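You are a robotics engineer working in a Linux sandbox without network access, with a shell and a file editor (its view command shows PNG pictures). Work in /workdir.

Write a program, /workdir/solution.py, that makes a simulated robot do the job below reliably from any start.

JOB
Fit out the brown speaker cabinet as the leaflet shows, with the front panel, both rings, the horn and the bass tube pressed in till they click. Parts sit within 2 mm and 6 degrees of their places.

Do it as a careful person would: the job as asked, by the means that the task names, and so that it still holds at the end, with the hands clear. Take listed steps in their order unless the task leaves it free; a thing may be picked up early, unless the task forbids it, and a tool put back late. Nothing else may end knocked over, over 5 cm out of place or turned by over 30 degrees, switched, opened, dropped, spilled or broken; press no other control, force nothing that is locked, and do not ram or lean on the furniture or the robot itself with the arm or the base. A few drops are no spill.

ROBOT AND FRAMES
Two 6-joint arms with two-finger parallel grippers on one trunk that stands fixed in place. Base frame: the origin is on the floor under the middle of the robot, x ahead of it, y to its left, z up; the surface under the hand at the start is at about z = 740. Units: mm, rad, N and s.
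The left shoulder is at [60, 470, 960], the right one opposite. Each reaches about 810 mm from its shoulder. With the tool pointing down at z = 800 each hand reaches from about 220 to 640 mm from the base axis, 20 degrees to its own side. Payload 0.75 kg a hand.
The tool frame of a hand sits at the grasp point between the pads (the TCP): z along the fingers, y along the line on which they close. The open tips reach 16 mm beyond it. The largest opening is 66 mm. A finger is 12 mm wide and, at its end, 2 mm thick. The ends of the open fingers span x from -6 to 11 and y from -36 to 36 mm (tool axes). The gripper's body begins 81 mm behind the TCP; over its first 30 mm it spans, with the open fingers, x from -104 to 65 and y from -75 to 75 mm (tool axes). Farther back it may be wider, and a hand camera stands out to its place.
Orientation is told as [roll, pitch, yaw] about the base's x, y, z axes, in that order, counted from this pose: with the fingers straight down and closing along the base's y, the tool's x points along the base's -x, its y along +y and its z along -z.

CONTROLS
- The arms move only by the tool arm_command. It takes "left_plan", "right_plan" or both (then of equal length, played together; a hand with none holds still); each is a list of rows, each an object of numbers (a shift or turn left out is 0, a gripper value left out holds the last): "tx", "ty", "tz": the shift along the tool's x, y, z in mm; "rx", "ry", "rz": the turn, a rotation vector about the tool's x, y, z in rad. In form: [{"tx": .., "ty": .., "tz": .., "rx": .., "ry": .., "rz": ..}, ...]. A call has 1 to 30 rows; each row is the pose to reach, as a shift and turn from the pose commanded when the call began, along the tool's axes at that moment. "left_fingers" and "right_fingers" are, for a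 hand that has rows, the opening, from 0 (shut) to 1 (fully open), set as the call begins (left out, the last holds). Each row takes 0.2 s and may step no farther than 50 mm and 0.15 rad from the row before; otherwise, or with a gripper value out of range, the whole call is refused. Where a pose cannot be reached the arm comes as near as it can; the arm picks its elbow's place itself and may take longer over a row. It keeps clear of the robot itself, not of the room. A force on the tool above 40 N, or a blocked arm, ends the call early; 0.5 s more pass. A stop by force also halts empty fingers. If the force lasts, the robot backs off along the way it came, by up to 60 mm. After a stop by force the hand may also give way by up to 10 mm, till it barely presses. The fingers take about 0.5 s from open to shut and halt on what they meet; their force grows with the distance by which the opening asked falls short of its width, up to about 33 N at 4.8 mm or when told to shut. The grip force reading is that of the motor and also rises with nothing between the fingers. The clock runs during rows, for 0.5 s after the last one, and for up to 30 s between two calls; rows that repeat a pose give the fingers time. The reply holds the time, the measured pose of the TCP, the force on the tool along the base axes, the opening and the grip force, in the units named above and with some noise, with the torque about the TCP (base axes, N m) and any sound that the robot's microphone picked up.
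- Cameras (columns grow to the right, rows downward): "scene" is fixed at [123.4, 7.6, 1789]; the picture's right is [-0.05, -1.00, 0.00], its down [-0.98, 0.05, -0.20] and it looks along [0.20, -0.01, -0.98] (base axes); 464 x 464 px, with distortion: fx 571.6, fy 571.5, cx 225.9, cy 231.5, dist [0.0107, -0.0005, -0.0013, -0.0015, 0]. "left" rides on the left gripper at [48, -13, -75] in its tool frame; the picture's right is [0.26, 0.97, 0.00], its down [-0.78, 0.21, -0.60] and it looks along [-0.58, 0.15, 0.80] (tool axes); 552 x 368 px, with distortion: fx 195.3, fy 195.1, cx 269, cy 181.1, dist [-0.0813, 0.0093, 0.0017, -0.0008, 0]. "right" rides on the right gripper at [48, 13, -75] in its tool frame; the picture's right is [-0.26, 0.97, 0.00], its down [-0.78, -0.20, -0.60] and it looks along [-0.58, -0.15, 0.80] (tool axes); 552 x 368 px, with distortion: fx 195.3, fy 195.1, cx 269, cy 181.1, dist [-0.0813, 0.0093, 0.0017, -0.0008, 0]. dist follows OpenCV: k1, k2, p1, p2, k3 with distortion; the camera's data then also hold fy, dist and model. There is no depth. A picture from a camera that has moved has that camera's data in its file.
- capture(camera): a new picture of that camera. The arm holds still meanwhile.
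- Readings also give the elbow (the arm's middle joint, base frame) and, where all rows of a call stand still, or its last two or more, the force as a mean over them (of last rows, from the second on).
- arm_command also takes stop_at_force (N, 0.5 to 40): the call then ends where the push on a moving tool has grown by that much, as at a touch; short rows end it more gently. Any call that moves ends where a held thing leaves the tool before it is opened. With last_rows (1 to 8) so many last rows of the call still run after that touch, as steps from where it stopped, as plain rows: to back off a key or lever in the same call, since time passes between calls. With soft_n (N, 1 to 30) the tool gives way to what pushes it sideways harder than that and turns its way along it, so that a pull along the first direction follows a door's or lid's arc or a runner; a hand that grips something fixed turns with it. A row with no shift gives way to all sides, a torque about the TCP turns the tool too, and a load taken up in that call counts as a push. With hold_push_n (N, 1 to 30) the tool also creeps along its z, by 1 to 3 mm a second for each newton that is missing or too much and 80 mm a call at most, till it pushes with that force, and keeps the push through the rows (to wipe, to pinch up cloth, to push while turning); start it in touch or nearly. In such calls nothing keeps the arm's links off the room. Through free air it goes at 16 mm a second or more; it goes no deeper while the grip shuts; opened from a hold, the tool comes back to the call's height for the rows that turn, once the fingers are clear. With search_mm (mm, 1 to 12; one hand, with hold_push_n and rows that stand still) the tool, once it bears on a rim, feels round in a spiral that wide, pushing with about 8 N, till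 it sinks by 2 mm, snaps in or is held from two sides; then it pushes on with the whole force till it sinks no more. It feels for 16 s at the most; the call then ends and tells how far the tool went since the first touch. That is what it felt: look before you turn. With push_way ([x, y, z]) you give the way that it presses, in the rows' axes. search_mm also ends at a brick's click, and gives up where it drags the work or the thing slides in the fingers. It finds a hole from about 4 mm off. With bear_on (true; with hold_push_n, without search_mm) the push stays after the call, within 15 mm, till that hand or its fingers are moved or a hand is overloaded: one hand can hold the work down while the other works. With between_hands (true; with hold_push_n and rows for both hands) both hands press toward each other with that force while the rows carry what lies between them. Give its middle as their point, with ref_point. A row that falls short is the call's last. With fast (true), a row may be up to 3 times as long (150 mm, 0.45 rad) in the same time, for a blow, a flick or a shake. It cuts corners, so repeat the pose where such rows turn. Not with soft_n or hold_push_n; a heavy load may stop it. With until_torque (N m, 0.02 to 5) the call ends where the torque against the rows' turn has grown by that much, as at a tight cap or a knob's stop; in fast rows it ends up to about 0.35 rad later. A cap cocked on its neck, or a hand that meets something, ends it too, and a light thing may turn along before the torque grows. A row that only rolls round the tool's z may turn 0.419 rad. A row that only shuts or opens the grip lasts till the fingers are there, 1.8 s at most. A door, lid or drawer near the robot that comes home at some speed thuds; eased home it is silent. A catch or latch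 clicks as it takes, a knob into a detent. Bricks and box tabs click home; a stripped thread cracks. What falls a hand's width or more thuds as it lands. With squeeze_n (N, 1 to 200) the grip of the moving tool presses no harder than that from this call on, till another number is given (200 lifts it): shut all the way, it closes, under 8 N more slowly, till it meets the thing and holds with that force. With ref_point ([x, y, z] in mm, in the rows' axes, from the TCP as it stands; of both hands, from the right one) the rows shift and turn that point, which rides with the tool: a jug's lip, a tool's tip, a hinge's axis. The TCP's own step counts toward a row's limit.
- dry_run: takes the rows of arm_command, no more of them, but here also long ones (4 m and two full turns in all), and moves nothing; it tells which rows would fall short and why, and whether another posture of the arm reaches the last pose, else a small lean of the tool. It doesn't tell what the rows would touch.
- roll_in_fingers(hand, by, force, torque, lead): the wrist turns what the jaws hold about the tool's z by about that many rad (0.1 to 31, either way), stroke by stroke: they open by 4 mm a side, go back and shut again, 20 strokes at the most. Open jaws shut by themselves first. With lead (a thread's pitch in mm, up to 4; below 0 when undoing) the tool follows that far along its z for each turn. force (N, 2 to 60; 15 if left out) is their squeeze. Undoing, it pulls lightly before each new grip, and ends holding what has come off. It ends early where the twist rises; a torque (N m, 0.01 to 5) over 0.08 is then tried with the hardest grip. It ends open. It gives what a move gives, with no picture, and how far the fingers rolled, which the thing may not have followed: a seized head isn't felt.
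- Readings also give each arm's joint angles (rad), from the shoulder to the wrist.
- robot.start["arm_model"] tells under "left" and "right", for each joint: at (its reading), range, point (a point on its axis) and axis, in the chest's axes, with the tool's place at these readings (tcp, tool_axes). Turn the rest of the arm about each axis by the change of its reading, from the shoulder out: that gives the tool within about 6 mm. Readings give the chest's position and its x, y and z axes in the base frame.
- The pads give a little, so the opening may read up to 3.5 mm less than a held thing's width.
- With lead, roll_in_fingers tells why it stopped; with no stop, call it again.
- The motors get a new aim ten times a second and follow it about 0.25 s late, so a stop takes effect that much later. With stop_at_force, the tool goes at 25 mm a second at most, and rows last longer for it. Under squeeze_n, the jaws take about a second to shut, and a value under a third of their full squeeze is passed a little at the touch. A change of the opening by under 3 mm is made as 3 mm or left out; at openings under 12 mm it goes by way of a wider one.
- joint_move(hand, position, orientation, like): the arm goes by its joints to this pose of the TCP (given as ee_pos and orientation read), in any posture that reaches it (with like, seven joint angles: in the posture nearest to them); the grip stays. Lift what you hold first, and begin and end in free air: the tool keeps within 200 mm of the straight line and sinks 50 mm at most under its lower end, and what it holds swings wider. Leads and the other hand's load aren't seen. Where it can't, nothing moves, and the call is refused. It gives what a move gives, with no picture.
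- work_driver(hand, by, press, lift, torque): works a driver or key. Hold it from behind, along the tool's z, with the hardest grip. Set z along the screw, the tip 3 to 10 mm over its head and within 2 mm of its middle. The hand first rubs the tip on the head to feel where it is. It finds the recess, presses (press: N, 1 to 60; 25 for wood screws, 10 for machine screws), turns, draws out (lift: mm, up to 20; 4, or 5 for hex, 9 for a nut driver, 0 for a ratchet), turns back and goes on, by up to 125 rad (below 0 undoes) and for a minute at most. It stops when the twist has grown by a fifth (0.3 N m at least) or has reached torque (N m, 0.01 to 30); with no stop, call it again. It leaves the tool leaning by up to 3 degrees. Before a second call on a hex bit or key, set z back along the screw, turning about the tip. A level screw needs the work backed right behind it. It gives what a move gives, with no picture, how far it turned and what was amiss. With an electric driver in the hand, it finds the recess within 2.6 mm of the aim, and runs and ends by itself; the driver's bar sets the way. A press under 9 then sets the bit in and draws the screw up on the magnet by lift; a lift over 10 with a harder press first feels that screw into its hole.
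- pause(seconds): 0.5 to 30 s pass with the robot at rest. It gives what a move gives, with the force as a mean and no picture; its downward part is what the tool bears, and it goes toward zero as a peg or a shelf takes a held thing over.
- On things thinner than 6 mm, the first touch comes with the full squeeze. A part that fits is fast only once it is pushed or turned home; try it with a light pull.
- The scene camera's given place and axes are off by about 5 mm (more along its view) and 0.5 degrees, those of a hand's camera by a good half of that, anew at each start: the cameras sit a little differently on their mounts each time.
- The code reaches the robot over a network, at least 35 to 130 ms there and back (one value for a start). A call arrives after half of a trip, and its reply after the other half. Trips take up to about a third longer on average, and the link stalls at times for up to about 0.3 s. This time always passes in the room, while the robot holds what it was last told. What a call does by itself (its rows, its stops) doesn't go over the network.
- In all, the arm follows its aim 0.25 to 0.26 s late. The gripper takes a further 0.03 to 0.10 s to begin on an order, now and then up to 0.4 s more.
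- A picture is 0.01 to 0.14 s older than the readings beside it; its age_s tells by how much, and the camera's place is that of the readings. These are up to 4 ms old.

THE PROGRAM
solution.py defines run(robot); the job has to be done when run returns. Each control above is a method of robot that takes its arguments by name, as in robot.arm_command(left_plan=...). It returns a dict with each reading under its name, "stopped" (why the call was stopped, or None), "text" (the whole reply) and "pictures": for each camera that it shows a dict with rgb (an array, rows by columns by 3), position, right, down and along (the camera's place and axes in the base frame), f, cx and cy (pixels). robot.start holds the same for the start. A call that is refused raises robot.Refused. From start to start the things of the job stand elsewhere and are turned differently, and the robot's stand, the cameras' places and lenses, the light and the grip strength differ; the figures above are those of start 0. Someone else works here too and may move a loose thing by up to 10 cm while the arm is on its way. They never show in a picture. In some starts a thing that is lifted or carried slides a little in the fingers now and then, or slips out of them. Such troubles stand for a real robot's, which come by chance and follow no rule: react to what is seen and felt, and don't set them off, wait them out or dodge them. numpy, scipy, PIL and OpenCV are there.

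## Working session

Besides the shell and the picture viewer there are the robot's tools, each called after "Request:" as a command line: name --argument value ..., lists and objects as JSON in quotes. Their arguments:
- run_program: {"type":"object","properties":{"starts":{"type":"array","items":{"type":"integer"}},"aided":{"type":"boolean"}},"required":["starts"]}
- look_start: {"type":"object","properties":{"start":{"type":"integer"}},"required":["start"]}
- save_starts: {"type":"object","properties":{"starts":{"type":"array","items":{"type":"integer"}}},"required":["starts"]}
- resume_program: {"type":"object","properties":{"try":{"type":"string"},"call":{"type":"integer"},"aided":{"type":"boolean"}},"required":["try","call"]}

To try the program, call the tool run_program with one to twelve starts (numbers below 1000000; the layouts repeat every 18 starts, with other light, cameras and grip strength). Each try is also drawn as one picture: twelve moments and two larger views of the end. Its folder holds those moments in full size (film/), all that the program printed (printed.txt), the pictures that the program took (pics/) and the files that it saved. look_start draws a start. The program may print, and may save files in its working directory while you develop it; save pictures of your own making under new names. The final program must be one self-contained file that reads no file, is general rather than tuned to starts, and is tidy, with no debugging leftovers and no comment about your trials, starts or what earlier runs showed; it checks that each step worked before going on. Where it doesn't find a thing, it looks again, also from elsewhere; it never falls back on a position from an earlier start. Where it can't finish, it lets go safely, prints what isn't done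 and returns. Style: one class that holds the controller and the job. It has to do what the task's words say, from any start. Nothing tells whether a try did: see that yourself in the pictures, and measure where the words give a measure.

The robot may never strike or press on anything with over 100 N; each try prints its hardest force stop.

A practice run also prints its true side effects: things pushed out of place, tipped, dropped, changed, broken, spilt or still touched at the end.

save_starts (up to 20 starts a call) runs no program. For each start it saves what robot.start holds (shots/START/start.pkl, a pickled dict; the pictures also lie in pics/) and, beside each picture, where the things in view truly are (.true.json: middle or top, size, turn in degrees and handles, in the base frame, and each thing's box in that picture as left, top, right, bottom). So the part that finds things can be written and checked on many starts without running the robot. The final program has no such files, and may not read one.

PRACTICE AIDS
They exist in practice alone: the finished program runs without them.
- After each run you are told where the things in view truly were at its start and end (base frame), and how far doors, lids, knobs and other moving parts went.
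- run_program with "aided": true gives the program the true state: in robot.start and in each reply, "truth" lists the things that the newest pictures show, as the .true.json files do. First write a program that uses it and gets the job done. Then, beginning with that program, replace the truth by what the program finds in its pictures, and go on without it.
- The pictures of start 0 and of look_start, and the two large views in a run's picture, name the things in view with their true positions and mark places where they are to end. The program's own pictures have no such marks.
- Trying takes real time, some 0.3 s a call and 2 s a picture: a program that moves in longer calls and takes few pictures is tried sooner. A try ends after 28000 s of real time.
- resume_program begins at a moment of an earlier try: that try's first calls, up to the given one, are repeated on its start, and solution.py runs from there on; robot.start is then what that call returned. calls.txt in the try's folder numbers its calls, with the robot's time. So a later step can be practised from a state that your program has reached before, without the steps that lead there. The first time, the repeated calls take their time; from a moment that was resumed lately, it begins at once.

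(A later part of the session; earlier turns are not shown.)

```bash
cd /workdir; cat src/00* src/10* src/15* src/20* src/25*
```

```text
"""Fit out the slim speaker cabinet as its leaflet shows.

Every thing is known by its shape.  The cameras find it by laying that shape's
edges and colours over the picture, and the cabinet and the fingertips serve as
the marks against which the arms are calibrated.  A part goes to its place in
one carry where an arm can do that, else by way of a free spot on the table.
Lengths are in mm and angles in rad; a pose is a 4 x 4 matrix.
"""
from functools import cache
from itertools import product
from types import SimpleNamespace as Record

import cv2
import numpy as np
from numpy.linalg import inv, norm
from scipy.optimize import least_squares
from scipy.spatial import ConvexHull
from scipy.spatial.transform import Rotation

# ---------------------------------------------------------------- poses

X, Y, Z = np.eye(3)
DEGREE = np.pi / 180
TABLE = 740.0
CLUTTER = 40.0
AMPLE = 25.0
WORKPLACE = (220, 720), (-540, 420)


def unit(vector):
    return vector / norm(vector, axis=-1, keepdims=True)


def turn(vector):
    return Rotation.from_rotvec(vector).as_matrix()


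def turn_vector(axes):
    return Rotation.from_matrix(axes).as_rotvec()


def turn_y(angle):
    cos, sin = np.cos(angle), np.sin(angle)
    return np.array([[cos, 0, sin], [0, 1, 0], [-sin, 0, cos]])


def turn_z(angle):
    cos, sin = np.cos(angle), np.sin(angle)
    return np.array([[cos, -sin, 0], [sin, cos, 0], [0, 0, 1]])


def frame(place=(0, 0, 0), axes=np.eye(3)):
    pose = np.eye(4)
    pose[:3, :3], pose[:3, 3] = axes, place
    return pose


def carry(pose, points):
    return points @ pose[:3, :3].T + pose[:3, 3]


def shifted(pose, shift):
    return frame(pose[:3, 3] + shift, pose[:3, :3])


def nudged(pose, step):
    """The pose after a step: a shift, and a turn about its own origin."""
    return frame(pose[:3, 3] + step[:3], turn(step[3:]) @ pose[:3, :3])


def step_between(first, second):
    return np.r_[second[:3, 3] - first[:3, 3], turn_vector(second[:3, :3] @ first[:3, :3].T)]


def heading(pose):
    return np.arctan2(pose[1, 0], pose[0, 0])


def levelled(pose, rest=np.eye(4)):
    """The nearest pose in which a thing that rests so is on the table."""
    base = pose @ inv(rest)
    return frame([*base[:2, 3], TABLE], turn_z(heading(base))) @ rest


def around(pose, reach):
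    return [(middle - reach, middle + reach) for middle in pose[:2, 3]]


def spread(shifts, degrees, axes=np.eye(3)):
    """How far a pose may be off: six steps of one standard deviation, as columns."""
    return np.kron(np.eye(2), axes) * np.r_[shifts, np.multiply(degrees, DEGREE)]


# ---------------------------------------------------------------- the arms

LINK, ELBOW_OFFSET, WRIST_TO_TCP, WRIST_REACH = 300.0, 59.55, 199.75, 594.0
JOINT_LOW = np.array([-2.9, -1.7, 0.58, -2.6, 0.25, -2.95])
JOINT_HIGH = np.array([2.9, 1.18, 2.9, 2.6, 2.1, 2.95])
JOINT_PLAY = np.array([5, 12, 8, 2.5, 3, 4.5]) * 1e-3
JOINT_SAG = np.array([0.3, 12, 12, 2.5, 4, 1.5]) * 1e-3
JOINT_SCATTER = np.array([0.4, 1.5, 1.6, 0.6, 1.2, 0.8]) * 1e-3
REVERSAL_ERROR = np.array([0.2, 2, 1, 0.4, 0.6, 0.3])
JOINT_STIFFNESS = np.array([280, 275, 250, 80, 90, 50]) * 1e3
STRAIGHT_DOWN = np.diag([-1.0, 1, -1])
FULL_OPENING = 66.0
STAND_CORNER = np.array([165, 0, 950])

# What calibration finds, and how large it may be: the offsets of all joints but the first, the camera's seat,
# the shoulder's height, and the place and heading of the cabinet that serves as the mark.
RIG_ERRORS = np.r_[np.multiply([0.5, 0.5, 2.2, 2.2, 2.2], DEGREE), 4, 4, 4, [0.3 * DEGREE] * 3, 1.5, 20, 20, 4 * DEGREE]


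def make_rig(hand, errors=0 * RIG_ERRORS):
    """An arm's geometry, with its errors given as shares of their usual sizes."""
    side, errors = 1 if hand == "right" else -1, errors * RIG_ERRORS
    axes = [[-0.256 * side, -0.776, -0.577], [0.967, -0.205 * side, -0.153 * side], [0, -0.597, 0.802]]
    mount = frame([48, 13 * side, -75], Rotation.from_matrix(axes).as_matrix())
    return Record(mirror=np.array([side, 1, 1, side, 1, side]), offsets=np.r_[0, errors[:5]],
                  mount=nudged(mount, errors[5:11]), shoulder=np.array([60, -470 * side, 960 + errors[11]]))


def chain(rig, joints):
    """The tool's pose at these joint readings, with a point and the axis of each joint."""
    swing, lift, bend, roll, pitch, spin = (joints + rig.offsets) * rig.mirror
    swung = turn_z(swing)
    elbow = rig.shoulder + swung @ turn_y(lift) @ [ELBOW_OFFSET, 0, LINK]
    forearm = swung @ turn_y(lift + bend)
    wrist = elbow + LINK * forearm[:, 2]
    rolled = forearm @ turn_z(roll)
    tool = rolled @ turn_y(pitch) @ turn_z(spin)
    points = np.array([rig.shoulder, rig.shoulder, elbow, wrist, wrist, wrist])
    axes = np.array([Z, swung[:, 1], swung[:, 1], forearm[:, 2], rolled[:, 1], tool[:, 2]])
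    return frame(wrist + WRIST_TO_TCP * tool[:, 2], tool), points, axes * rig.mirror[:, None]


def forward(rig, joints):
    return chain(rig, joints)[0]


def jacobian(rig, joints, point=(0, 0, 0)):
    """How a point that rides with the tool shifts and turns with each joint."""
    tool, points, axes = chain(rig, joints)
    return np.r_[np.cross(axes, carry(tool, np.array(point)) - points).T, axes.T]


def inverse(rig, tool):
    """The joint readings, elbow up, that bring the tool to a pose."""
    wrist = tool[:3, 3] - WRIST_TO_TCP * tool[:3, 2] - rig.shoulder
    upper, crook = np.hypot(LINK, ELBOW_OFFSET), np.arctan2(ELBOW_OFFSET, LINK)
    bend = np.arccos(np.clip((wrist @ wrist - upper**2 - LINK**2) / (2 * upper * LINK), -1, 1))
    swing = np.arctan2(wrist[1], wrist[0])
    lift = np.arctan2(norm(wrist[:2]), wrist[2])
    lift -= np.arctan2(LINK * np.sin(bend), upper + LINK * np.cos(bend))
    rest = (turn_z(swing) @ turn_y(lift + bend)).T @ tool[:3, :3]
    roll, spin = np.arctan2(rest[1, 2], rest[0, 2]), np.arctan2(rest[2, 1], -rest[2, 0])
    pitch = np.arccos(np.clip(rest[2, 2], -1, 1))
    return np.array([swing, lift - crook, bend + crook, roll, pitch, spin]) * rig.mirror - rig.offsets


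def joint_margin(rig, joints):
    """How far the joints stay from the ends of their travel."""
    return np.minimum(joints * rig.mirror - JOINT_LOW, JOINT_HIGH - joints * rig.mirror).min()


def drawn_in(rig, tool, by):
    """The pose moved toward the shoulder by so much, and farther if it is out of reach."""
    wrist = tool[:3, 3] - WRIST_TO_TCP * tool[:3, 2] - rig.shoulder
    out = norm(wrist[:2])
    by = max(min(by, out - 250), out - np.sqrt(max(WRIST_REACH**2 - wrist[2] ** 2, 1)), 0)
    return shifted(tool, -by * unit(wrist * [1, 1, 0]))


def eased(step, pace):
    """Shares of a step, one for each row, that start and stop softly."""
    count = int(1.5 * max(norm(step[:3]) / pace, norm(step[3:]) / 0.12) + 1.9)
    share = np.arange(1, count + 1) / count
    return share**2 * (3 - 2 * share)


def straight_path(rig, start, goal, pace=30):
    step = step_between(start, goal)
    return [inverse(rig, nudged(start, share * step)) for share in eased(step, pace)]


def joint_path(rig, start, goal, pace=38):
    first, last = inverse(rig, start), inverse(rig, goal)
    step = np.r_[goal[:3, 3] - start[:3, 3], np.abs(last - first).max(), 0, 0]
    return [first + share * (last - first) for share in eased(step, pace)]


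# ---------------------------------------------------------------- shapes


def block(x, y, z):
    return np.array(list(product(x, y, z)), float)


def round_points(radius, z, middle=(0, 0), count=24):
    angles = np.arange(count) * 2 * np.pi / count
    return np.c_[radius * np.cos(angles), radius * np.sin(angles), np.full(count, z)] + [*middle, 0]


def drum(radius, z, middle=(0, 0)):
    return np.vstack([round_points(radius, height, middle) for height in z])


def cone(radii, z):
    return np.vstack([round_points(radius, height) for radius, height in zip(radii, z)])


def collar(inner, outer, z):
    """A hollow drum, as a list of convex pieces."""
    rims = [round_points(radius, height, count=16) for radius in (inner * 1.02, outer) for height in z]
    return [np.vstack([rim[[k - 1, k]] for rim in rims]) for k in range(16)]


def line(start, end, pitch=2.0):
    """An edge: rows of a point and the edge's direction there."""
    start, end = np.array(start, float), np.array(end, float)
    count = int(np.clip(norm(end - start) / pitch, 3, 50))
    points = start + (np.arange(count)[:, None] + 1) / (count + 1) * (end - start)
    return np.c_[points, np.tile(unit(end - start), (count, 1))]


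def rectangle(x, y, z):
    return [line((x[0], v, z), (x[1], v, z)) for v in y] + [line((u, y[0], z), (u, y[1], z)) for u in x]


def uprights(x, y, z):
    return [line((u, v, z[0]), (u, v, z[1])) for u, v in product(x, y)]


def box_edges(x, y, z):
    return rectangle(x, y, z[1]) + rectangle(x, y, z[0]) + uprights(x, y, z)


def carry_edge(pose, edge):
    return np.c_[carry(pose, edge[:, :3]), edge[:, 3:] @ pose[:3, :3].T]


def spots(x, y, z, count):
    return block(np.linspace(*x, count[0]), np.linspace(*y, count[1]), [z])


def circle(radius, z, middle=(0, 0)):
    points = round_points(radius, z, middle, int(np.clip(3 * radius, 24, 64)))
    return np.c_[points, unit(np.cross(Z, points - [*middle, 0]))]


def rod(radius, z, middle=(0, 0)):
    """A round wall, whose outline depends on where it is seen from."""
    return block([middle[0]], [middle[1]], z), radius


def shape(solids, edges=(), rods=(), paint=None, turns=1):
    """A thing's convex pieces, the edges that show on it, and spots of known colour.

    It looks the same at so many turns about its z axis; 0 stands for a round thing.
    """
    faces = [np.unique(ConvexHull(solid).equations.round(4), axis=0) for solid in solids]
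    corners = np.vstack(solids)
    return Record(planes=np.vstack(faces), starts=np.cumsum([0] + [len(f) for f in faces[:-1]]),
                  corners=corners[ConvexHull(corners).vertices], edges=list(edges), rods=rods,
                  low=corners.min(0), high=corners.max(0), radius=norm(corners[:, :2], axis=1).max(),
                  size=norm(corners, axis=1).max(), paint=paint or {}, turns=turns, solids=solids)


def merged(*members):
    """One shape made of several, each given with its pose."""
    solids, edges, rods, paint = [], [], [], {}
    for form, pose in members:
        solids += [carry(pose, solid) for solid in form.solids]
        edges += [carry_edge(pose, edge) for edge in form.edges]
        rods += [(carry(pose, ends), radius) for ends, radius in form.rods]
        for colour, points in form.paint.items():
            paint[colour] = np.vstack([*paint.get(colour, []), carry(pose, points)])
    return shape(solids, edges, rods, paint, members[0][0].turns)


def squashed(form, way, share):
    return merged((form, frame(axes=np.eye(3) - (1 - share) * np.outer(way, way))))


def footprint(form, pose):
    return cv2.convexHull(carry(pose, form.corners)[:, :2].astype(np.float32))[:, 0]


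def distance(form, points):
    """How far each point lies outside a shape, at the least."""
    heights = points @ form.planes[:, :3].T + form.planes[:, 3]
    return np.maximum.reduceat(heights, form.starts, axis=1).min(1)


def gap(form, pose, points):
    """The least distance from points to a shape, as far as it is less than ample."""
    local = carry(inv(pose), points)
    near = local[((local > form.low - AMPLE) & (local < form.high + AMPLE)).all(1)]
    return distance(form, near).min(initial=AMPLE) if len(near) else AMPLE


def hidden(form, eye, points, margin):
    """Which points have the shape, grown by the margin, between them and the eye."""
    slope = (points - eye) @ form.planes[:, :3].T + 1e-9
    crossing = (margin - form.planes[:, :3] @ eye - form.planes[:, 3]) / slope
    enter = np.maximum.reduceat(np.where(slope < 0, np.maximum(crossing, 0), 0), form.starts, axis=1)
    leave = np.minimum.reduceat(np.where(slope > 0, np.minimum(crossing, 1), 1), form.starts, axis=1)
    return (enter < leave).any(1)


def outline(form, eye):
    """The shape's edge points for this eye, and the number of the edge that each is on."""
    edges = list(form.edges)
    for (start, end), radius in form.rods:
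        across = np.cross(unit(end - start), eye - start)
        cos = min(radius / (norm(across) + 1e-9), 1)
        across = unit(across + 1e-9)
        for sin in (np.sqrt(1 - cos**2), -np.sqrt(1 - cos**2)):
            offset = radius * (cos * np.cross(across, unit(end - start)) + sin * across)
            edges.append(line(start + offset, end + offset, 1.2))
    return np.vstack(edges), np.repeat(np.arange(len(edges)), [len(edge) for edge in edges])


# ---------------------------------------------------------------- the hand


@cache
def finger_shape(opening, hand):
    """Both fingers in the tool frame, with the edges that stand out in the hand's own camera."""
    sections = ((16, -2, 8.3, 0, 2.5), (-18, -14.5, 18.5, 0, 17), (-45, -24, 27, 2, 27),
                (-54, -25, 37, 2, 28), (-72, -26, 37, 2, 28))
    solids, edges = [], []
    for side in (1, -1):
        rims = [block((far, near), (inner, outer), [z]) for z, far, near, inner, outer in sections]
        marks = [line((-2.06, 0.05, 16), (-24.03, 6.12, -45)), line((-1.6, 0.05, 16.15), (7.9, 0.05, 16.15), 1.2)]
        if (side > 0) == (hand == "right"):
            marks.append(line((8.22, 1.15, 16), (14.48, 17.13, -18), 1.5))
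        else:
            marks.append(line((8.34, 0.05, 16), (18.12, 3.43, -18), 1.5))
        solids += [(np.vstack(rims[k:k + 2]) + Y * opening / 2) * [1, side, 1] for k in range(4)]
        edges += [(mark + np.r_[Y * opening / 2, 0, 0, 0]) * np.tile([1, side, 1], 2) for mark in marks]
    return shape(solids, edges)


@cache
def hand_points(opening):
    """Points all over the fingers, and points all over the gripper's body."""
    finger = []
    for z in (*np.arange(16, -20, -2.5), *np.arange(-22, -75, -6)):
        far, near, outer = (np.interp(-z, (-16, 18, 45, 54, 72), sizes) for sizes in
                            ((-3.5, -15, -24, -25, -26), (9, 19, 27, 37, 37), (2.5, 17, 27, 28, 28)))
        finger.append(block(np.linspace(far, near, 5), (opening / 2, opening / 2 + outer), [z]))
    parts = (((-35, 30), (-80, 80), (-81, -130)), ((30, 66), (-30, 30), (-74, -115)),
             ((-110, -35), (-30, 30), (-92, -150)), ((-42, 42), (-42, 42), (-130, -240)))
    body = [block(*(np.linspace(*span, int(np.ptp(span) / 14) + 2) for span in part)) for part in parts]
    body = [points[((points == points.min(0)) | (points == points.max(0))).any(1)] for points in body]
    return np.vstack(finger + [points * [1, -1, 1] for points in finger]), np.vstack(body)


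# ---------------------------------------------------------------- the things

# Brightness, redness and blueness against the table, and how much each varies.
COLOURS = {
    "brown": ((-0.45, 0.27, -0.14), (0.35, 0.1, 0.08)),
    "wood": ((-0.3, 0.18, -0.25), (0.5, 0.06, 0.08)),
    "black": ((-1.0, 0.01, -0.01), (0.36, 0.07, 0.09)),
    "grey": ((-0.53, 0, 0.05), (0.2, 0.05, 0.06)),
    "yellow": ((-0.03, 0.2, -0.8), (0.4, 0.08, 0.25)),
    "green": ((-0.35, -0.42, -0.3), (0.3, 0.16, 0.15)),
    "cream": ((0.27, 0.06, -0.23), (0.22, 0.05, 0.07)),
    "red": ((-0.7, 0.75, -0.02), (0.3, 0.22, 0.1)),
    "silver": ((0.15, 0.01, 0.02), (0.4, 0.05, 0.06)),
    "gold": ((0.1, 0.05, -0.12), (0.3, 0.06, 0.08)),
    "paper": ((0.23, 0.035, -0.01), (0.25, 0.05, 0.06)),
}

# The cabinet's x axis points to the end marked FOAM; a part's axes are the cabinet's when it is in its place.
RIM, LEDGE, PANEL_TOP = 62.0, 56.0, 71.8
SLOTS = (-66.0, 35.0)
HOLES = ((-86.0, 12.2), (-37.0, 22.4), (14.0, 13.4), (65.0, 22.4))
LEAFLET_LEAN, LEAFLET_WIDTH, LEAFLET_DEPTH = 16 * DEGREE, 420.0, 120.0


def cabinet_shape():
    solids = [block((-116, 116), (-38, 38), (0, 8.1)), block((-42, 11.6), (-21.9, 21.9), (0, 18))]
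    edges = box_edges((-116, 116), (-38, 38), (0.6, RIM)) + rectangle((-110, 110), (-32, 32), RIM)
    edges += rectangle((-108, 108), (-30, 30), RIM - 2) + rectangle((64.7, 78.9), (-20, 20), 8.35)
    edges += rectangle((-103, 103), (-30, 30), 8.1) + rectangle((-42, 11.6), (-21.9, 21.9), 18)
    wall = ((6, 0), (6, RIM), (0, RIM), (-2, RIM - 2), (-2, 0))
    for side in (1, -1):
        solids.append(np.array([(u, side * (32 + out), z) for u in (-116, 116) for out, z in wall]))
        solids.append(np.array([(side * (110 + out), v, z) for v in (-38, 38) for out, z in wall]))
        solids.append(block((103 * side, 116 * side), (-31, 31), (0, LEDGE)))
        edges.append(line((103 * side, -30, 55.5), (103 * side, 30, 55.5)))
        for slot, end in product(SLOTS, (1, -1)):
            rib = (slot + 3.4 * end, slot + 7.5 * end)
            solids.append(block(rib, (23.9 * side, 31 * side), (0, 52)))
            edges += [line((u, 23.9 * side, 10), (u, 23.9 * side, 48), 4) for u in rib]
    paint = {"brown": spots((-110, 110), (-35, 35), RIM, (11, 2)), "wood": spots((-95, 55), (-14, 14), 18, (6, 3))}
    return shape(solids, edges, paint=paint)


def leaflet_shape():
    sheet = frame(axes=turn_y(LEAFLET_LEAN) @ [[0, 0, -1], [0, 1, 0], [1, 0, 0]])
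    edges = rectangle((5, 306), (-210, 210), 0) + rectangle((30.4, 70.2), (-194.8, -73.6), 0)
    dark = np.array([(36, -90), (64, -90), (37, -142), (63, -142), (36, 30), (48, 0), (60, -35), (225, 125)])
    paint = {"yellow": block((44, 56), (-115, -168), [0]), "black": np.c_[dark, 0 * dark[:, 0]],
             "paper": block((22, 110, 195), (190, 60, -60, -190), [0])}
    return shape([carry(sheet, block((0, 306), (-210, 210), (-3, 0)))], [carry_edge(sheet, edge) for edge in edges],
                 paint={colour: carry(sheet, points) for colour, points in paint.items()})


def stand_shape():
    walls = [block((24 * side + 3.6 * end, 24 * side + 5.4 * end), (-24, 24), (0, 15.6))
             for side, end in product((1, -1), (1, -1))]
    edges = rectangle((-38, 38), (-24, 24), 4.5) + [line((x, -24, 15.5), (x, 24, 15.5)) for x in (-28, -20, 20, 28)]
    return shape([block((-38, 38), (-24, 24), (0, 4.5)), *walls], edges + rectangle((-38, 38), (-24, 24), 0.6),
                 paint={"black": spots((-14, 14), (-18, 18), 4.5, (3, 4))}, turns=2)


def brace_shape():
    faces, ends = (-2.95, 2.95), (-29.2, 29.2)
    solids = [block(faces, (10 * side, 29.2 * side), (0, 46.8)) for side in (1, -1)]
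    solids += [block(faces, ends, z) for z in ((0, 13.4), (33.4, 46.8))]
    holes = [carry_edge(frame((x, 0, 23.4), turn_y(np.pi / 2)), circle(11.2, 0)) for x in faces]
    paint = np.vstack([spots((0, 0), (-25, 25), 46.8, (1, 7)), block(faces, (-20, 20), (20, 40))])
    return shape(solids, box_edges(faces, ends, (0.2, 46.8)) + holes, paint={"wood": paint}, turns=2)


def foam_shape():
    size = (-18.5, 18.5), (-23.55, 23.55), (1.2, 34.7)
    paint = {"cream": spots((-14, 14), (-19, 19), 34.7, (3, 4))}
    return shape([block(*size)], box_edges(*size), paint=paint, turns=2)


def board_shape():
    capacitor, coil = frame((-14, 0, 7.25), turn(X * np.pi / 2)), (8, 0)
    solids = [block((-23.2, 23.2), (-18.2, 18.2), (0, 1)), drum(10.8, (0, 22), coil), drum(11.9, (20.5, 22), coil),
              carry(capacitor, drum(5.05, (-12.9, 12.9)))]
    edges = rectangle((-23.2, 23.2), (-18.25, 18.25), 0.8) + [circle(11.86, 21.9, coil), circle(11.86, 2.3, coil)]
    edges += [carry_edge(capacitor, circle(5.05, end)) for end in (-12.9, 12.9)]
    rods = [rod(10.8, (4, 19), coil), (carry(capacitor, block([0], [0], (-12.9, 12.9))), 5.05)]
    paint = {"green": block((-20, -5, 8, 20), (-15.5, 15.5), [1]), "yellow": spots((-14, -14), (-9, 9), 12.3, (1, 4)),
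             "black": round_points(6, 22, coil, 4)}
    return shape(solids, edges, rods, paint)


def panel_shape():
    size = (-107.45, 107.45), (-29.55, 29.55), (0, 15.65)
    edges = box_edges(*size) + [circle(radius, 15.65, (u, 0)) for u, radius in HOLES]
    return shape([block(*size)], edges, paint={"grey": block((-100, -68, -8, 14, 36, 92), (-23, 23), [15.65])})


def woofer_shape():
    solids = [drum(25.85, (23.4, 24.1)), *collar(21, 25.7, (23.4, 29)), drum(16.1, (0, 11.5)),
              cone((12, 21.5), (11.5, 23.4))]
    edges = [circle(18.55, 28.6), circle(25.9, 29.3), circle(25.85, 23.4), circle(6.75, 24.2), circle(16.15, 0.6)]
    paint = {"yellow": round_points(13, 26.5, count=10), "black": round_points(23, 29.3, count=10)}
    return shape(solids, edges, [rod(16.15, (0.6, 11.5))], paint, turns=0)


def tweeter_shape():
    solids = [drum(15.8, (11.75, 17.5)), drum(12.6, (0, 11.75)), cone((7, 3), (17.5, 22.5))]
    edges = [circle(15.9, 17.5), circle(15.65, 11.75), circle(7.5, 17.5), circle(12.3, 0.6)]
    paint = {"black": round_points(12, 17.5, count=10), "gold": round_points(2.5, 22.5, count=3)}
    return shape(solids, edges, paint=paint, turns=0)


def ring_shape():
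    edges = [circle(29.25, 10), circle(23.4, 10), circle(29.5, 0.6), circle(23.4, 6.8)]
    return shape(collar(23.4, 29.3, (6.8, 10)) + collar(26.5, 29.3, (0, 6.8)), edges,
                 paint={"silver": round_points(26.3, 10, count=12)}, turns=0)


def horn_shape():
    edges = [circle(19.33, 14), circle(19.33, 0.6), circle(9.3, 8.45), circle(14.95, 14)]
    return shape(collar(15, 19.3, (0, 14)) + collar(9.3, 15, (8, 8.4)), edges, [rod(19.33, (0.6, 14))],
                 {"red": round_points(16.5, 14, count=12)}, turns=0)


def tube_shape():
    solids = [drum(15.85, (36.3, 43.9)), drum(11.55, (2.9, 36.3)), cone((9.75, 11.55), (0, 2.9))]
    edges = [circle(15.85, 43.9), circle(15.85, 36.3), circle(9.75, 0), circle(11.55, 2.9)]
    paint = np.vstack([round_points(11.55, z, count=7) for z in (8, 19, 30)] + [round_points(12, 43.9, count=5)])
    return shape(solids, edges, [rod(11.55, (2.9, 36.3)), rod(15.85, (36.3, 43.9))], {"black": paint}, turns=0)


FORMS = {"cabinet": cabinet_shape(), "leaflet": leaflet_shape(), "stand": stand_shape(), "brace": brace_shape(),
         "foam": foam_shape(), "board": board_shape(), "panel": panel_shape(), "woofer": woofer_shape(),
         "tweeter": tweeter_shape(), "ring": ring_shape(), "horn": horn_shape(), "tube": tube_shape()}


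IN_STAND = [frame((x, 0, 5)) for x in (-24, 24)]
FORMS["rack"] = merged(*((FORMS["brace"], pose) for pose in IN_STAND), (FORMS["stand"], frame()))

# How a thing may rest, where that is not just upright on the table.
RESTS = {"tube": [frame((0, 0, 13.6), turn_y(84 * DEGREE)) @ frame((0, 0, -22)), frame()],
         "brace": [frame(5 * Z), frame()]}

# The leaflet's steps: which part goes where in the cabinet.
STEPS = (("brace", SLOTS[0], 8.1), ("brace", SLOTS[1], 8.1), ("foam", 71.6, 8.1), ("board", -15.3, 18),
         ("panel", 0, LEDGE), ("tweeter", 14, 60), ("woofer", -37, 48.5), ("woofer", 65, 48.5),
         ("horn", 14, PANEL_TOP), ("ring", -37, PANEL_TOP), ("ring", 65, PANEL_TOP), ("tube", -86, 35.5))
CLICKING = "panel", "horn", "ring", "tube"


def thing(name, pose=None):
    return Record(name=name, form=FORMS[name], pose=pose, rest=RESTS.get(name, [frame()])[0])


# ---------------------------------------------------------------- grasps

FINGERTIP = np.array([3.0, 0, 16])
TILTS = [0] + [sign * tilt for tilt in (6, 12, 18, 24, 29, 34, 38, 42, 45) for sign in (1, -1)]
DETOUR = 7.0


def grasps(points, beyond, width, spins, tilts=TILTS, spare=(9, 7), squeeze=200, give=5, cost=0):
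    """Ways to take a part, as poses of the tool in the part's frame.

    The pads meet it at a point, with the tips so far beyond that.  The tool is spun about the part's upright
    and tilted about the line on which the fingers close.  They open wider by the spares to take it and to let go.
    """
    taking, leaving = (min(width + extra, FULL_OPENING) for extra in spare)
    return [Record(tool=frame(point, turn_z(spin * DEGREE) @ turn_y(tilt * DEGREE) @ STRAIGHT_DOWN)
                   @ frame(beyond * Z - FINGERTIP), width=width, taking=taking, leaving=leaving, squeeze=squeeze,
                   give=give, cost=cost + 0.04 * norm(np.subtract(point, points[0])))
            for point, spin, tilt in product(points, spins, tilts)]


GRASPS = {
    "brace": grasps([(0, 0, 41), (0, 10, 41), (0, -10, 41)], 6, 6, [90], spare=(12, 9))
    + grasps([(0, 0, 43)], 4, 58.4, [0], cost=2),
    "foam": grasps([(0, 0, 32), (0, 10, 32), (0, -10, 32)], 4, 38, [90], spare=(10, 3), squeeze=6, give=14)
    + grasps([(0, 0, 32)], 4, 48, [0], spare=(10, 3), squeeze=6, give=14),
    "board": grasps([(8, 0, 19)], 4, 23, range(0, 360, 30)),
    "panel": grasps([(0, 0, 12.5)], 4, 59, [0, 180], range(-24, 25, 6))
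    + grasps([(-7, 0, 12)], 4, 18, [90, -90], range(-18, 19, 6), cost=3),
    "tweeter": grasps([(0, 0, 15)], 4, 31.6, [0]),
    "woofer": grasps([(0, 0, 26.5)], 4, 51.7, [0]),
    "horn": grasps([(0, 0, 9)], 5, 38.6, [0]),
    "ring": grasps([(0, 0, 7)], 4, 58.6, [0]),
    "tube": grasps([(0, 0, 40)], 5, 31.7, [0], [-84, -66, -58, -50, -42, -34, 0, 34, 42, 50, 58, 66, 84]),
}

# How far above its place a part may be let go.
DROPS = {"brace": (0, 16, 18), "tweeter": (0, 2, 4), "woofer": (0, 2, 4), "tube": (3, 5, 7), "foam": (0, 2, 4, 7, 11, 15)}

# How far above its place a part is clear of everything, and how far above it the fit gets tight.
HEIGHTS = {"brace": (54, 54), "foam": (54, 0), "board": (44, 5.5), "panel": (6, 6), "tweeter": (12, 12),
           "woofer": (24, 8), "horn": (12, 6), "ring": (6, 6), "tube": (37, 37)}


def alike(form, pose):
    """All the poses in which a shape looks as it does in this one."""
    count = form.turns or 24
    return [pose @ frame(axes=turn_z(2 * np.pi * k / count)) for k in range(count)]


def strain(rig, tool, rise):
    """How awkward it is for an arm to be at a pose and so far above it."""
    joints = inverse(rig, tool)
    margin = joint_margin(rig, joints)
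    if margin > 0.02:
        margin = min(margin, joint_margin(rig, inverse(rig, shifted(tool, rise * Z))))
    return 4 * np.arccos(-tool[2, 2].clip(-1, 1)) ** 2 + 0.1 / margin + 0.05 * joints[5] ** 2 if margin > 0.02 else np.inf

cat: 'src/00*': No such file or directory
```

```bash
cd /workdir; cat src/30* src/35*
```

```text
# ---------------------------------------------------------------- seeing

WAYS = 8


def make_view(picture, camera, error=0.3):
    """A picture with its edges sorted by direction, from a camera whose pose is off by some degrees of error."""
    image = cv2.GaussianBlur(picture["rgb"].astype(np.float32), (0, 0), 0.6)
    pale = image[(np.ptp(image, axis=2) < 0.25 * image.max(2)) & (image.min(2) > 70)]
    white = np.median(pale, axis=0) if len(pale) > 500 else np.full(3, 150.0)
    image = (image * (150 / white)).astype(np.float32)
    slopes = np.stack([cv2.Sobel(np.sqrt(image + 10), cv2.CV_32F, 1 - k, k) for k in (0, 1)])
    strongest = (slopes**2).sum(0).argmax(2)[None, :, :, None]
    across, down = np.take_along_axis(slopes, strongest, axis=3)[..., 0] * 100
    edges = cv2.Canny(across.astype(np.int16), down.astype(np.int16), 110, 190, L2gradient=True) > 0
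    ways = np.arctan2(down, across) % np.pi * WAYS / np.pi
    near = [edges & (np.abs((ways - k + WAYS / 2) % WAYS - WAYS / 2) < 0.9) for k in range(WAYS)]
    gaps = np.stack([cv2.distanceTransform((~mask).astype(np.uint8), cv2.DIST_L2, 3) for mask in near])
    red, green, blue = np.moveaxis(np.log((image + 12) / 162), 2, 0)
    return Record(image=image, gaps=np.minimum(gaps, 99), tones=np.dstack([green, red - green, blue - green]),
                  lens=[picture[key] for key in ("f", "fy", "cx", "cy")], distortion=picture["dist"],
                  camera=camera, error=error, blockers=[])


def project(view, points):
    """Where points fall in the picture, and which of them are inside it."""
    local = (points - view.camera[:3, 3]) @ view.camera[:3, :3]
    depth = np.maximum(local[..., 2], 1)
    x, y = local[..., 0] / depth, local[..., 1] / depth
    k1, k2, p1, p2, k3 = view.distortion
    fx, fy, cx, cy = view.lens
    square = np.minimum(x * x + y * y, 6)
    radial = 1 + square * (k1 + square * (k2 + square * k3))
    column = fx * (x * radial + 2 * p1 * x * y + p2 * (square + 2 * x * x)) + cx
    row = fy * (y * radial + 2 * p2 * x * y + p1 * (square + 2 * y * y)) + cy
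    height, width = view.image.shape[:2]
    inside = (depth > 15) & (column > 3) & (column < width - 4) & (row > 3) & (row < height - 4)
    return np.stack([column, row], -1), inside


def project_edges(view, points, directions):
    """As project, and with each edge's unit normal in the picture."""
    pixels, inside = project(view, points)
    along = project(view, points + 0.2 * directions)[0] - pixels
    return pixels, inside, unit(along[..., ::-1] * [-1, 1] + 1e-9)


def unhidden(view, points, others):
    """Which points the camera sees, past the fingers and past other things."""
    seen, eye = project(view, points)[1], view.camera[:3, 3]
    rays = unit(points - eye)
    for form, pose in [*view.blockers, *others]:
        close = seen & (norm(np.cross(rays, pose[:3, 3] - eye), axis=1) < form.size + 2)
        if close.any():
            into = inv(pose)
            seen[close] = ~hidden(form, carry(into, eye), carry(into, points[close]), 1.2)
    return seen


def in_sight(view, form, pose, points, others):
    """Which of a shape's points the camera sees, past the shape itself too."""
    seen = unhidden(view, carry(pose, points), others)
    seen[seen] = ~hidden(form, carry(inv(pose), view.camera[:3, 3]), points[seen], -0.35)
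    return seen


def features(view, form, pose, others):
    """The edge points and the coloured spots of a shape that are in sight and tell something."""
    edges, numbers = outline(form, carry(inv(pose), view.camera[:3, 3]))
    seen = in_sight(view, form, pose, edges[:, :3], others)
    edges, numbers = edges[seen], numbers[seen]
    pixels, _, normals = project_edges(view, carry(pose, edges[:, :3]), edges[:, 3:] @ pose[:3, :3].T)
    apart = pixels[:, None] - pixels
    crowded = (norm(apart, axis=2) < 5) & (np.abs((apart * normals).sum(2)) < 1.8)
    crowded &= (numbers[:, None] > numbers) & (np.abs(normals @ normals.T) > 0.8)
    paint = {colour: spots[in_sight(view, form, pose, spots, others)] for colour, spots in form.paint.items()}
    return edges[~crowded.any(1)], {colour: spots for colour, spots in paint.items() if len(spots)}


def likeness(tones, colour):
    middle, width = COLOURS[colour]
    return 1 / (1 + (((tones - middle) / width) ** 2).sum(-1) ** 2 / 25)


def lookup(pixels, inside):
    return tuple(np.where(inside, pixels[..., k] + 0.5, 0).astype(int) for k in (1, 0))


def colour_match(view, paint, axes, places):
    """For each of many poses, how well the picture has the paint's colours: 0 to 1."""
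    shares, weights = [np.ones(len(places))], [1e-6]
    for colour, spots in paint.items():
        pixels, inside = project(view, spots @ axes.transpose(0, 2, 1) + places[:, None])
        shares.append((likeness(view.tones[lookup(pixels, inside)], colour) * inside).mean(1))
        weights.append(np.sqrt(len(spots)))
    return np.average(shares, axis=0, weights=weights)


def edge_match(view, edges, axes, places, slack):
    """For each of many poses, the share of the edges that the picture has within the slack."""
    axes = axes.transpose(0, 2, 1)
    pixels, inside, normals = project_edges(view, edges[:, :3] @ axes + places[:, None], edges[:, 3:] @ axes)
    ways = np.round(np.arctan2(normals[..., 1], normals[..., 0]) * WAYS / np.pi).astype(int) % WAYS
    return (inside / (1 + (view.gaps[(ways, *lookup(pixels, inside))] / slack) ** 2)).mean(1)


def edge_offsets(view, pixels, normals, reach):
    """How far along each normal the picture's edge lies, and whether there is one."""
    offsets = np.arange(-reach - 1, reach + 1.01, 0.5)
    profile = 0
    for aside in (-1, 0, 1):
        where = pixels + aside * normals[:, ::-1] * [-1, 1]
        where = (where[:, None] + offsets[:, None] * normals[:, None]).astype(np.float32)
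        profile += cv2.remap(view.image, where, None, cv2.INTER_CUBIC, borderMode=cv2.BORDER_REPLICATE) / 3
    slope = norm(profile[:, 2:] - profile[:, :-2], axis=2)
    before, here, after, offsets = slope[:, :-2], slope[:, 1:-1], slope[:, 2:], offsets[2:-2]
    peaks = np.where((here >= before) & (here > after), here, 0)
    best = np.arange(len(pixels)), (np.sqrt(peaks) * np.exp(-0.5 * (offsets / reach) ** 2)).argmax(1)
    bulge = np.minimum((before - 2 * here + after)[best], -1e-6)
    return offsets[best[1]] + np.clip(0.25 * (before - after)[best] / bulge, -0.5, 0.5), peaks[best] > 5


def fit(view, form, guess, doubt, others=(), start=None):
    """Pull a shape's edges onto the picture's.  Gives None where too little of it is in sight."""
    free = np.zeros(doubt.shape[1]) if start is None else start
    pose = nudged(guess, doubt @ free)
    edges, paint = features(view, form, pose, others)
    if len(edges) < 12:
        return None
    for reach in (2.5, 2, 1.5, 1.5):
        points = carry(pose, edges[:, :3])
        pixels, _, normals = project_edges(view, points, edges[:, 3:] @ pose[:3, :3].T)
        offsets, found = edge_offsets(view, pixels, normals, reach)
        pull = np.stack([((project(view, points + 0.05 * axis)[0] - pixels) * normals).sum(1) / 0.05
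                         for axis in (X, Y, Z)], 1)
        slopes = np.c_[pull, np.cross(points - pose[:3, 3], pull)] @ doubt
        change = np.zeros(len(free))
        for _ in range(5):
            misses = offsets - slopes @ change
            weighted = slopes.T * (found / (1 + (misses / (0.4 * reach)) ** 2) ** 2 / 0.6**2)
            certainty = weighted @ slopes + np.eye(len(free))
            change = np.linalg.solve(certainty, weighted @ offsets - free)
        free = free + change
        pose = nudged(guess, doubt @ free)
    on_edge = np.mean(found / (1 + (misses / 0.7) ** 4))
    colour = colour_match(view, paint, pose[None, :3, :3], pose[None, :3, 3])[0]
    return Record(pose=pose, quality=on_edge * (0.3 + 0.7 * colour), count=len(edges), surprise=norm(free),
                  covariance=doubt @ inv(certainty) @ doubt.T, on_edge=on_edge, colour=colour)


def thinned(rows, count):
    return rows[:: -(-len(rows) // count)]


def find(view, form, guess, doubt, others=()):
    """Search around a guess for a shape, coarse to fine, and fit the best few candidates."""
    edges, paint = features(view, form, guess, others)
    if len(edges) < 12:
        return None
    edges, paint = thinned(edges, 120), {colour: thinned(spots, 16) for colour, spots in paint.items()}
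    pixels = project(view, carry(guess, edges[:, :3]))[0]
    moved = [project(view, carry(nudged(guess, step), edges[:, :3]))[0] - pixels for step in doubt.T]
    size = np.sqrt((np.array(moved) ** 2).sum((0, 2)).mean())
    chance = np.random.default_rng(0)
    best = np.zeros((1, doubt.shape[1]))
    for scale, count in ((1.3, 2000), (0.3, 900), (0.1, 600)):
        if size * scale < 0.7:
            break
        tried = np.vstack([best, best[np.arange(count) % len(best)] + scale * chance.normal(size=(count, len(best.T)))])
        steps = tried @ doubt.T
        axes, places = turn(steps[:, 3:]) @ guess[:3, :3], guess[:3, 3] + steps[:, :3]
        score = edge_match(view, edges, axes, places, 0.8 + 0.15 * size * scale)
        score *= (0.3 + 0.7 * colour_match(view, paint, axes, places)) / (1 + 0.004 * (tried**2).sum(1))
        best = tried[np.argsort(-score)[:30]]
    starts = []
    for start in [*best, 0 * best[0]]:
        if all(norm(np.tensordot(start - other, moved, 1), axis=1).mean() > 1.5 for other in starts):
            starts.append(start)
    fits = [fit(view, form, guess, doubt, others, start) for start in starts[:4] + starts[4:][-1:]]
    return max(filter(None, fits), key=lambda found: found.quality - 0.003 * found.surprise**2, default=None)


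def likely_places(view, form, rest, area, headings):
    """Scatter a resting shape over the places that have its first colour, and breed the poses that match."""
    above = carry(inv(rest), 1000 * Z - 300 * X)
    edges = outline(form, above)[0]
    edges = thinned(edges[~hidden(form, above, edges[:, :3], -0.35)], 70)
    paint = {colour: spots[~hidden(form, above, spots, -0.35)] for colour, spots in form.paint.items()}
    paint = {colour: thinned(spots, 12) for colour, spots in paint.items() if len(spots)}
    colour, spots = next(iter(paint.items()))
    spots = carry(rest, spots)
    cells = np.meshgrid(*(np.arange(*span, 2.0) for span in area), TABLE + spots[:, 2].mean())
    cells = np.stack(cells, -1).reshape(-1, 3)
    pixels, inside = project(view, cells)
    odds = inside * likeness(view.tones[lookup(pixels, inside)], colour) ** 2
    if odds.sum() < 1:
        return []
    chance = np.random.default_rng(0)
    angles = chance.uniform(-headings, headings, 12000)
    places = cells[chance.choice(len(cells), len(angles), p=odds / odds.sum())]
    places -= (turn(angles[:, None] * Z) @ spots[chance.choice(len(spots), len(angles)), :, None])[..., 0]
    places[:, 2] = TABLE
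    for blur in (4, 2.5, 1.5):
        axes = turn(angles[:, None] * Z)
        poses = axes @ rest[:3, :3], places + axes @ rest[:3, 3]
        slack = 0.6 + blur * view.lens[0] / norm(places - view.camera[:3, 3], axis=1)[:, None]
        order = np.argsort(-edge_match(view, edges, *poses, slack) * (0.15 + colour_match(view, paint, *poses)))
        kinds = np.c_[places[order, :2] / 25, angles[order]] // 1
        best = order[np.sort(np.unique(kinds, axis=0, return_index=True)[1])[:60]]
        jitter = chance.normal(size=(60, len(best), 3)) * blur * (np.arange(60) > 0)[:, None, None]
        places = (places[best] + jitter * [1, 1, 0]).reshape(-1, 3)
        angles = (angles[best] + 1.5 * jitter[..., 2] / form.radius).ravel()
    return [frame(place, turn_z(angle)) for place, angle in zip(places[:len(best)], angles)]


def search(view, form, rest, area, others=(), count=3, headings=np.pi):
    """Search an area of the table for a shape that rests so.  Gives the likely places, fitted, the best first."""
    turns = form.turns if abs(rest[2, 2]) > 0.9 else 1
    guesses, fits = [], []
    for guess in likely_places(view, form, rest, area, headings * (turns > 0)):
        if len(guesses) < count and all(norm(guess[:3, 3] - other[:3, 3]) > 15 for other in guesses):
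            guesses.append(guess)
    for guess, half in product(guesses, (0, np.pi)[:1 + (turns == 1 and headings > 2)]):
        ray = guess[:3, 3] - view.camera[:3, 3]
        doubt = spread([2.5, 2.5, 1], [view.error, view.error, min(120 / form.radius, 8) * (turns > 0)])
        doubt = np.c_[doubt, np.r_[ray * view.error * DEGREE / unit(ray)[2], 0, 0, 0]]
        fits.append(find(view, form, guess @ frame(axes=turn_z(half)) @ rest, doubt, others))
    return sorted(filter(None, fits), key=lambda found: -found.quality)


def resting_doubt(item, slack):
    """How far a thing on the table may be off, if its place is known within the slack."""
    round_about_upright = not item.form.turns and abs(item.rest[2, 2]) > 0.9
    return spread([slack, slack, 1.5], [0.4, 0.4, 0 if round_about_upright else 40 * slack / item.form.radius + 0.5])


def find_in_all(views, form, guess, doubt, others=()):
    """Find a shape in every view that shows it.  Gives the mean pose, and the mean quality of the fits."""
    fits = list(filter(None, (find(view, form, guess, doubt, others) for view in views)))
    good = [found for found in fits if found.quality > 0.5]
    if not good:
        return Record(pose=guess, quality=0)
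    weights = [inv(found.covariance + spread([0.5] * 3, [0.2] * 3) ** 2) for found in good]
    pulls = [weight @ step_between(guess, found.pose) for weight, found in zip(weights, good)]
    quality = np.average([found.quality for found in fits], weights=[found.count for found in fits])
    return Record(pose=nudged(guess, np.linalg.solve(sum(weights), sum(pulls))), quality=quality)


def table_edge(views, nearest):
    """The x of the table's front edge between the arms, given that of the nearest thing on it."""
    xs, angles = block(np.arange(nearest - 150, nearest), np.arange(-4, 4.1, 0.5) * DEGREE, [0]).T[:2]
    lines = turn(angles[:, None] * Z), np.outer(xs, X) + TABLE * Z
    support = sum(edge_match(view, line((0, -250, 0), (0, 250, 0), 10), *lines, 1.2) for view in views)
    return xs[support > 0.8 * support.max()].max() if support.max() > 1.2 else nearest - 25


# ---------------------------------------------------------------- calibration


def corrected(cabinet, errors):
    x, y, angle = (errors * RIG_ERRORS)[-3:]
    return nudged(cabinet, np.array([x, y, 0, 0, 0, angle]))


def expected(hand, errors, joints, cabinet):
    """The cabinet's pose in the camera's frame at these joint readings; with none, that of the fingers."""
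    rig = make_rig(hand, errors)
    return inv(rig.mount) if joints is None else inv(forward(rig, joints) @ rig.mount) @ corrected(cabinet, errors)


def sensitivity(hand, errors, joints, cabinet):
    pose = expected(hand, errors, joints, cabinet)
    return np.array([step_between(pose, expected(hand, errors + step, joints, cabinet))
                     for step in np.eye(len(errors)) * 0.01]).T / 0.01


def root(covariance):
    sizes, ways = np.linalg.eigh(covariance)
    return ways * np.sqrt(np.maximum(sizes, 0))


def most_telling(hand, poses, cabinet, count):
    """Of many viewpoints, the few that tell most about an arm's errors."""
    rig, gains = make_rig(hand), []
    for pose in poses:
        away = norm(pose[:3, 3] - cabinet[:3, 3]) / 100 + 0.7
        slopes = sensitivity(hand, 0 * RIG_ERRORS, inverse(rig, pose), cabinet)
        slopes /= np.repeat([0.3 * away, 0.1 * DEGREE * away], 3)[:, None]
        gains.append(slopes.T @ slopes)
    certainty, chosen = np.eye(len(RIG_ERRORS)), []
    for _ in range(min(count, len(poses))):
        best = max(set(range(len(poses))) - set(chosen), key=lambda k: np.linalg.slogdet(certainty + gains[k])[1])
        chosen.append(best)
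        certainty = certainty + gains[best]
    return sorted((poses[k] for k in chosen), key=lambda pose: inverse(rig, pose)[5])


def solve_calibration(hand, shots, opening, cabinet):
    """Find fingers and cabinet in each shot and fit the arm's errors to that, with ever narrower searches.

    Gives the arm's geometry, the cabinet's pose and the number of views of it that agree with them.
    """
    errors, fingers = 0 * RIG_ERRORS, finger_shape(opening, hand)
    unknown, unsteady = np.eye(len(errors)), spread([0.4] * 3, [0.15] * 3) ** 2

    def misses(errors):
        return np.array([weight @ step_between(expected(hand, errors, joints, cabinet), pose)
                         for joints, pose, weight in sightings]).reshape(-1, 6)

    for used, caution, width in ((shots[:1], 1, 0.1), (shots, 4, 0.15), (shots, 4, 0.03), (shots, 4, 0)):
        sightings = []
        for shot, form in product(used, (fingers, FORMS["cabinet"])):
            joints = None if form is fingers else shot.joints
            slopes = sensitivity(hand, errors, joints, cabinet)
            doubt = root(slopes @ unknown @ slopes.T + 9 * unsteady)
            found = find(shot.view, form, expected(hand, errors, joints, cabinet), doubt)
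            if found and form is fingers:
                shot.view.blockers = [(fingers, found.pose)]
            if found and found.quality > 0.4:
                sightings.append((joints, found.pose, inv(root(found.covariance + unsteady))))
        for scale in (20, 6, 3):
            trust = 1 / np.hypot(1, norm(misses(errors), axis=1, keepdims=True) / scale)
            solution = least_squares(lambda errors: np.r_[(trust * misses(errors)).ravel(), errors], errors, max_nfev=4)
            errors = solution.x
        unknown = caution * inv(solution.jac.T @ solution.jac) + width**2 * np.eye(len(errors))
    agreeing = [norm(miss) < 3.5 for miss, sighting in zip(misses(errors), sightings) if sighting[0] is not None]
    return make_rig(hand, errors), corrected(cabinet, errors), sum(agreeing)
```

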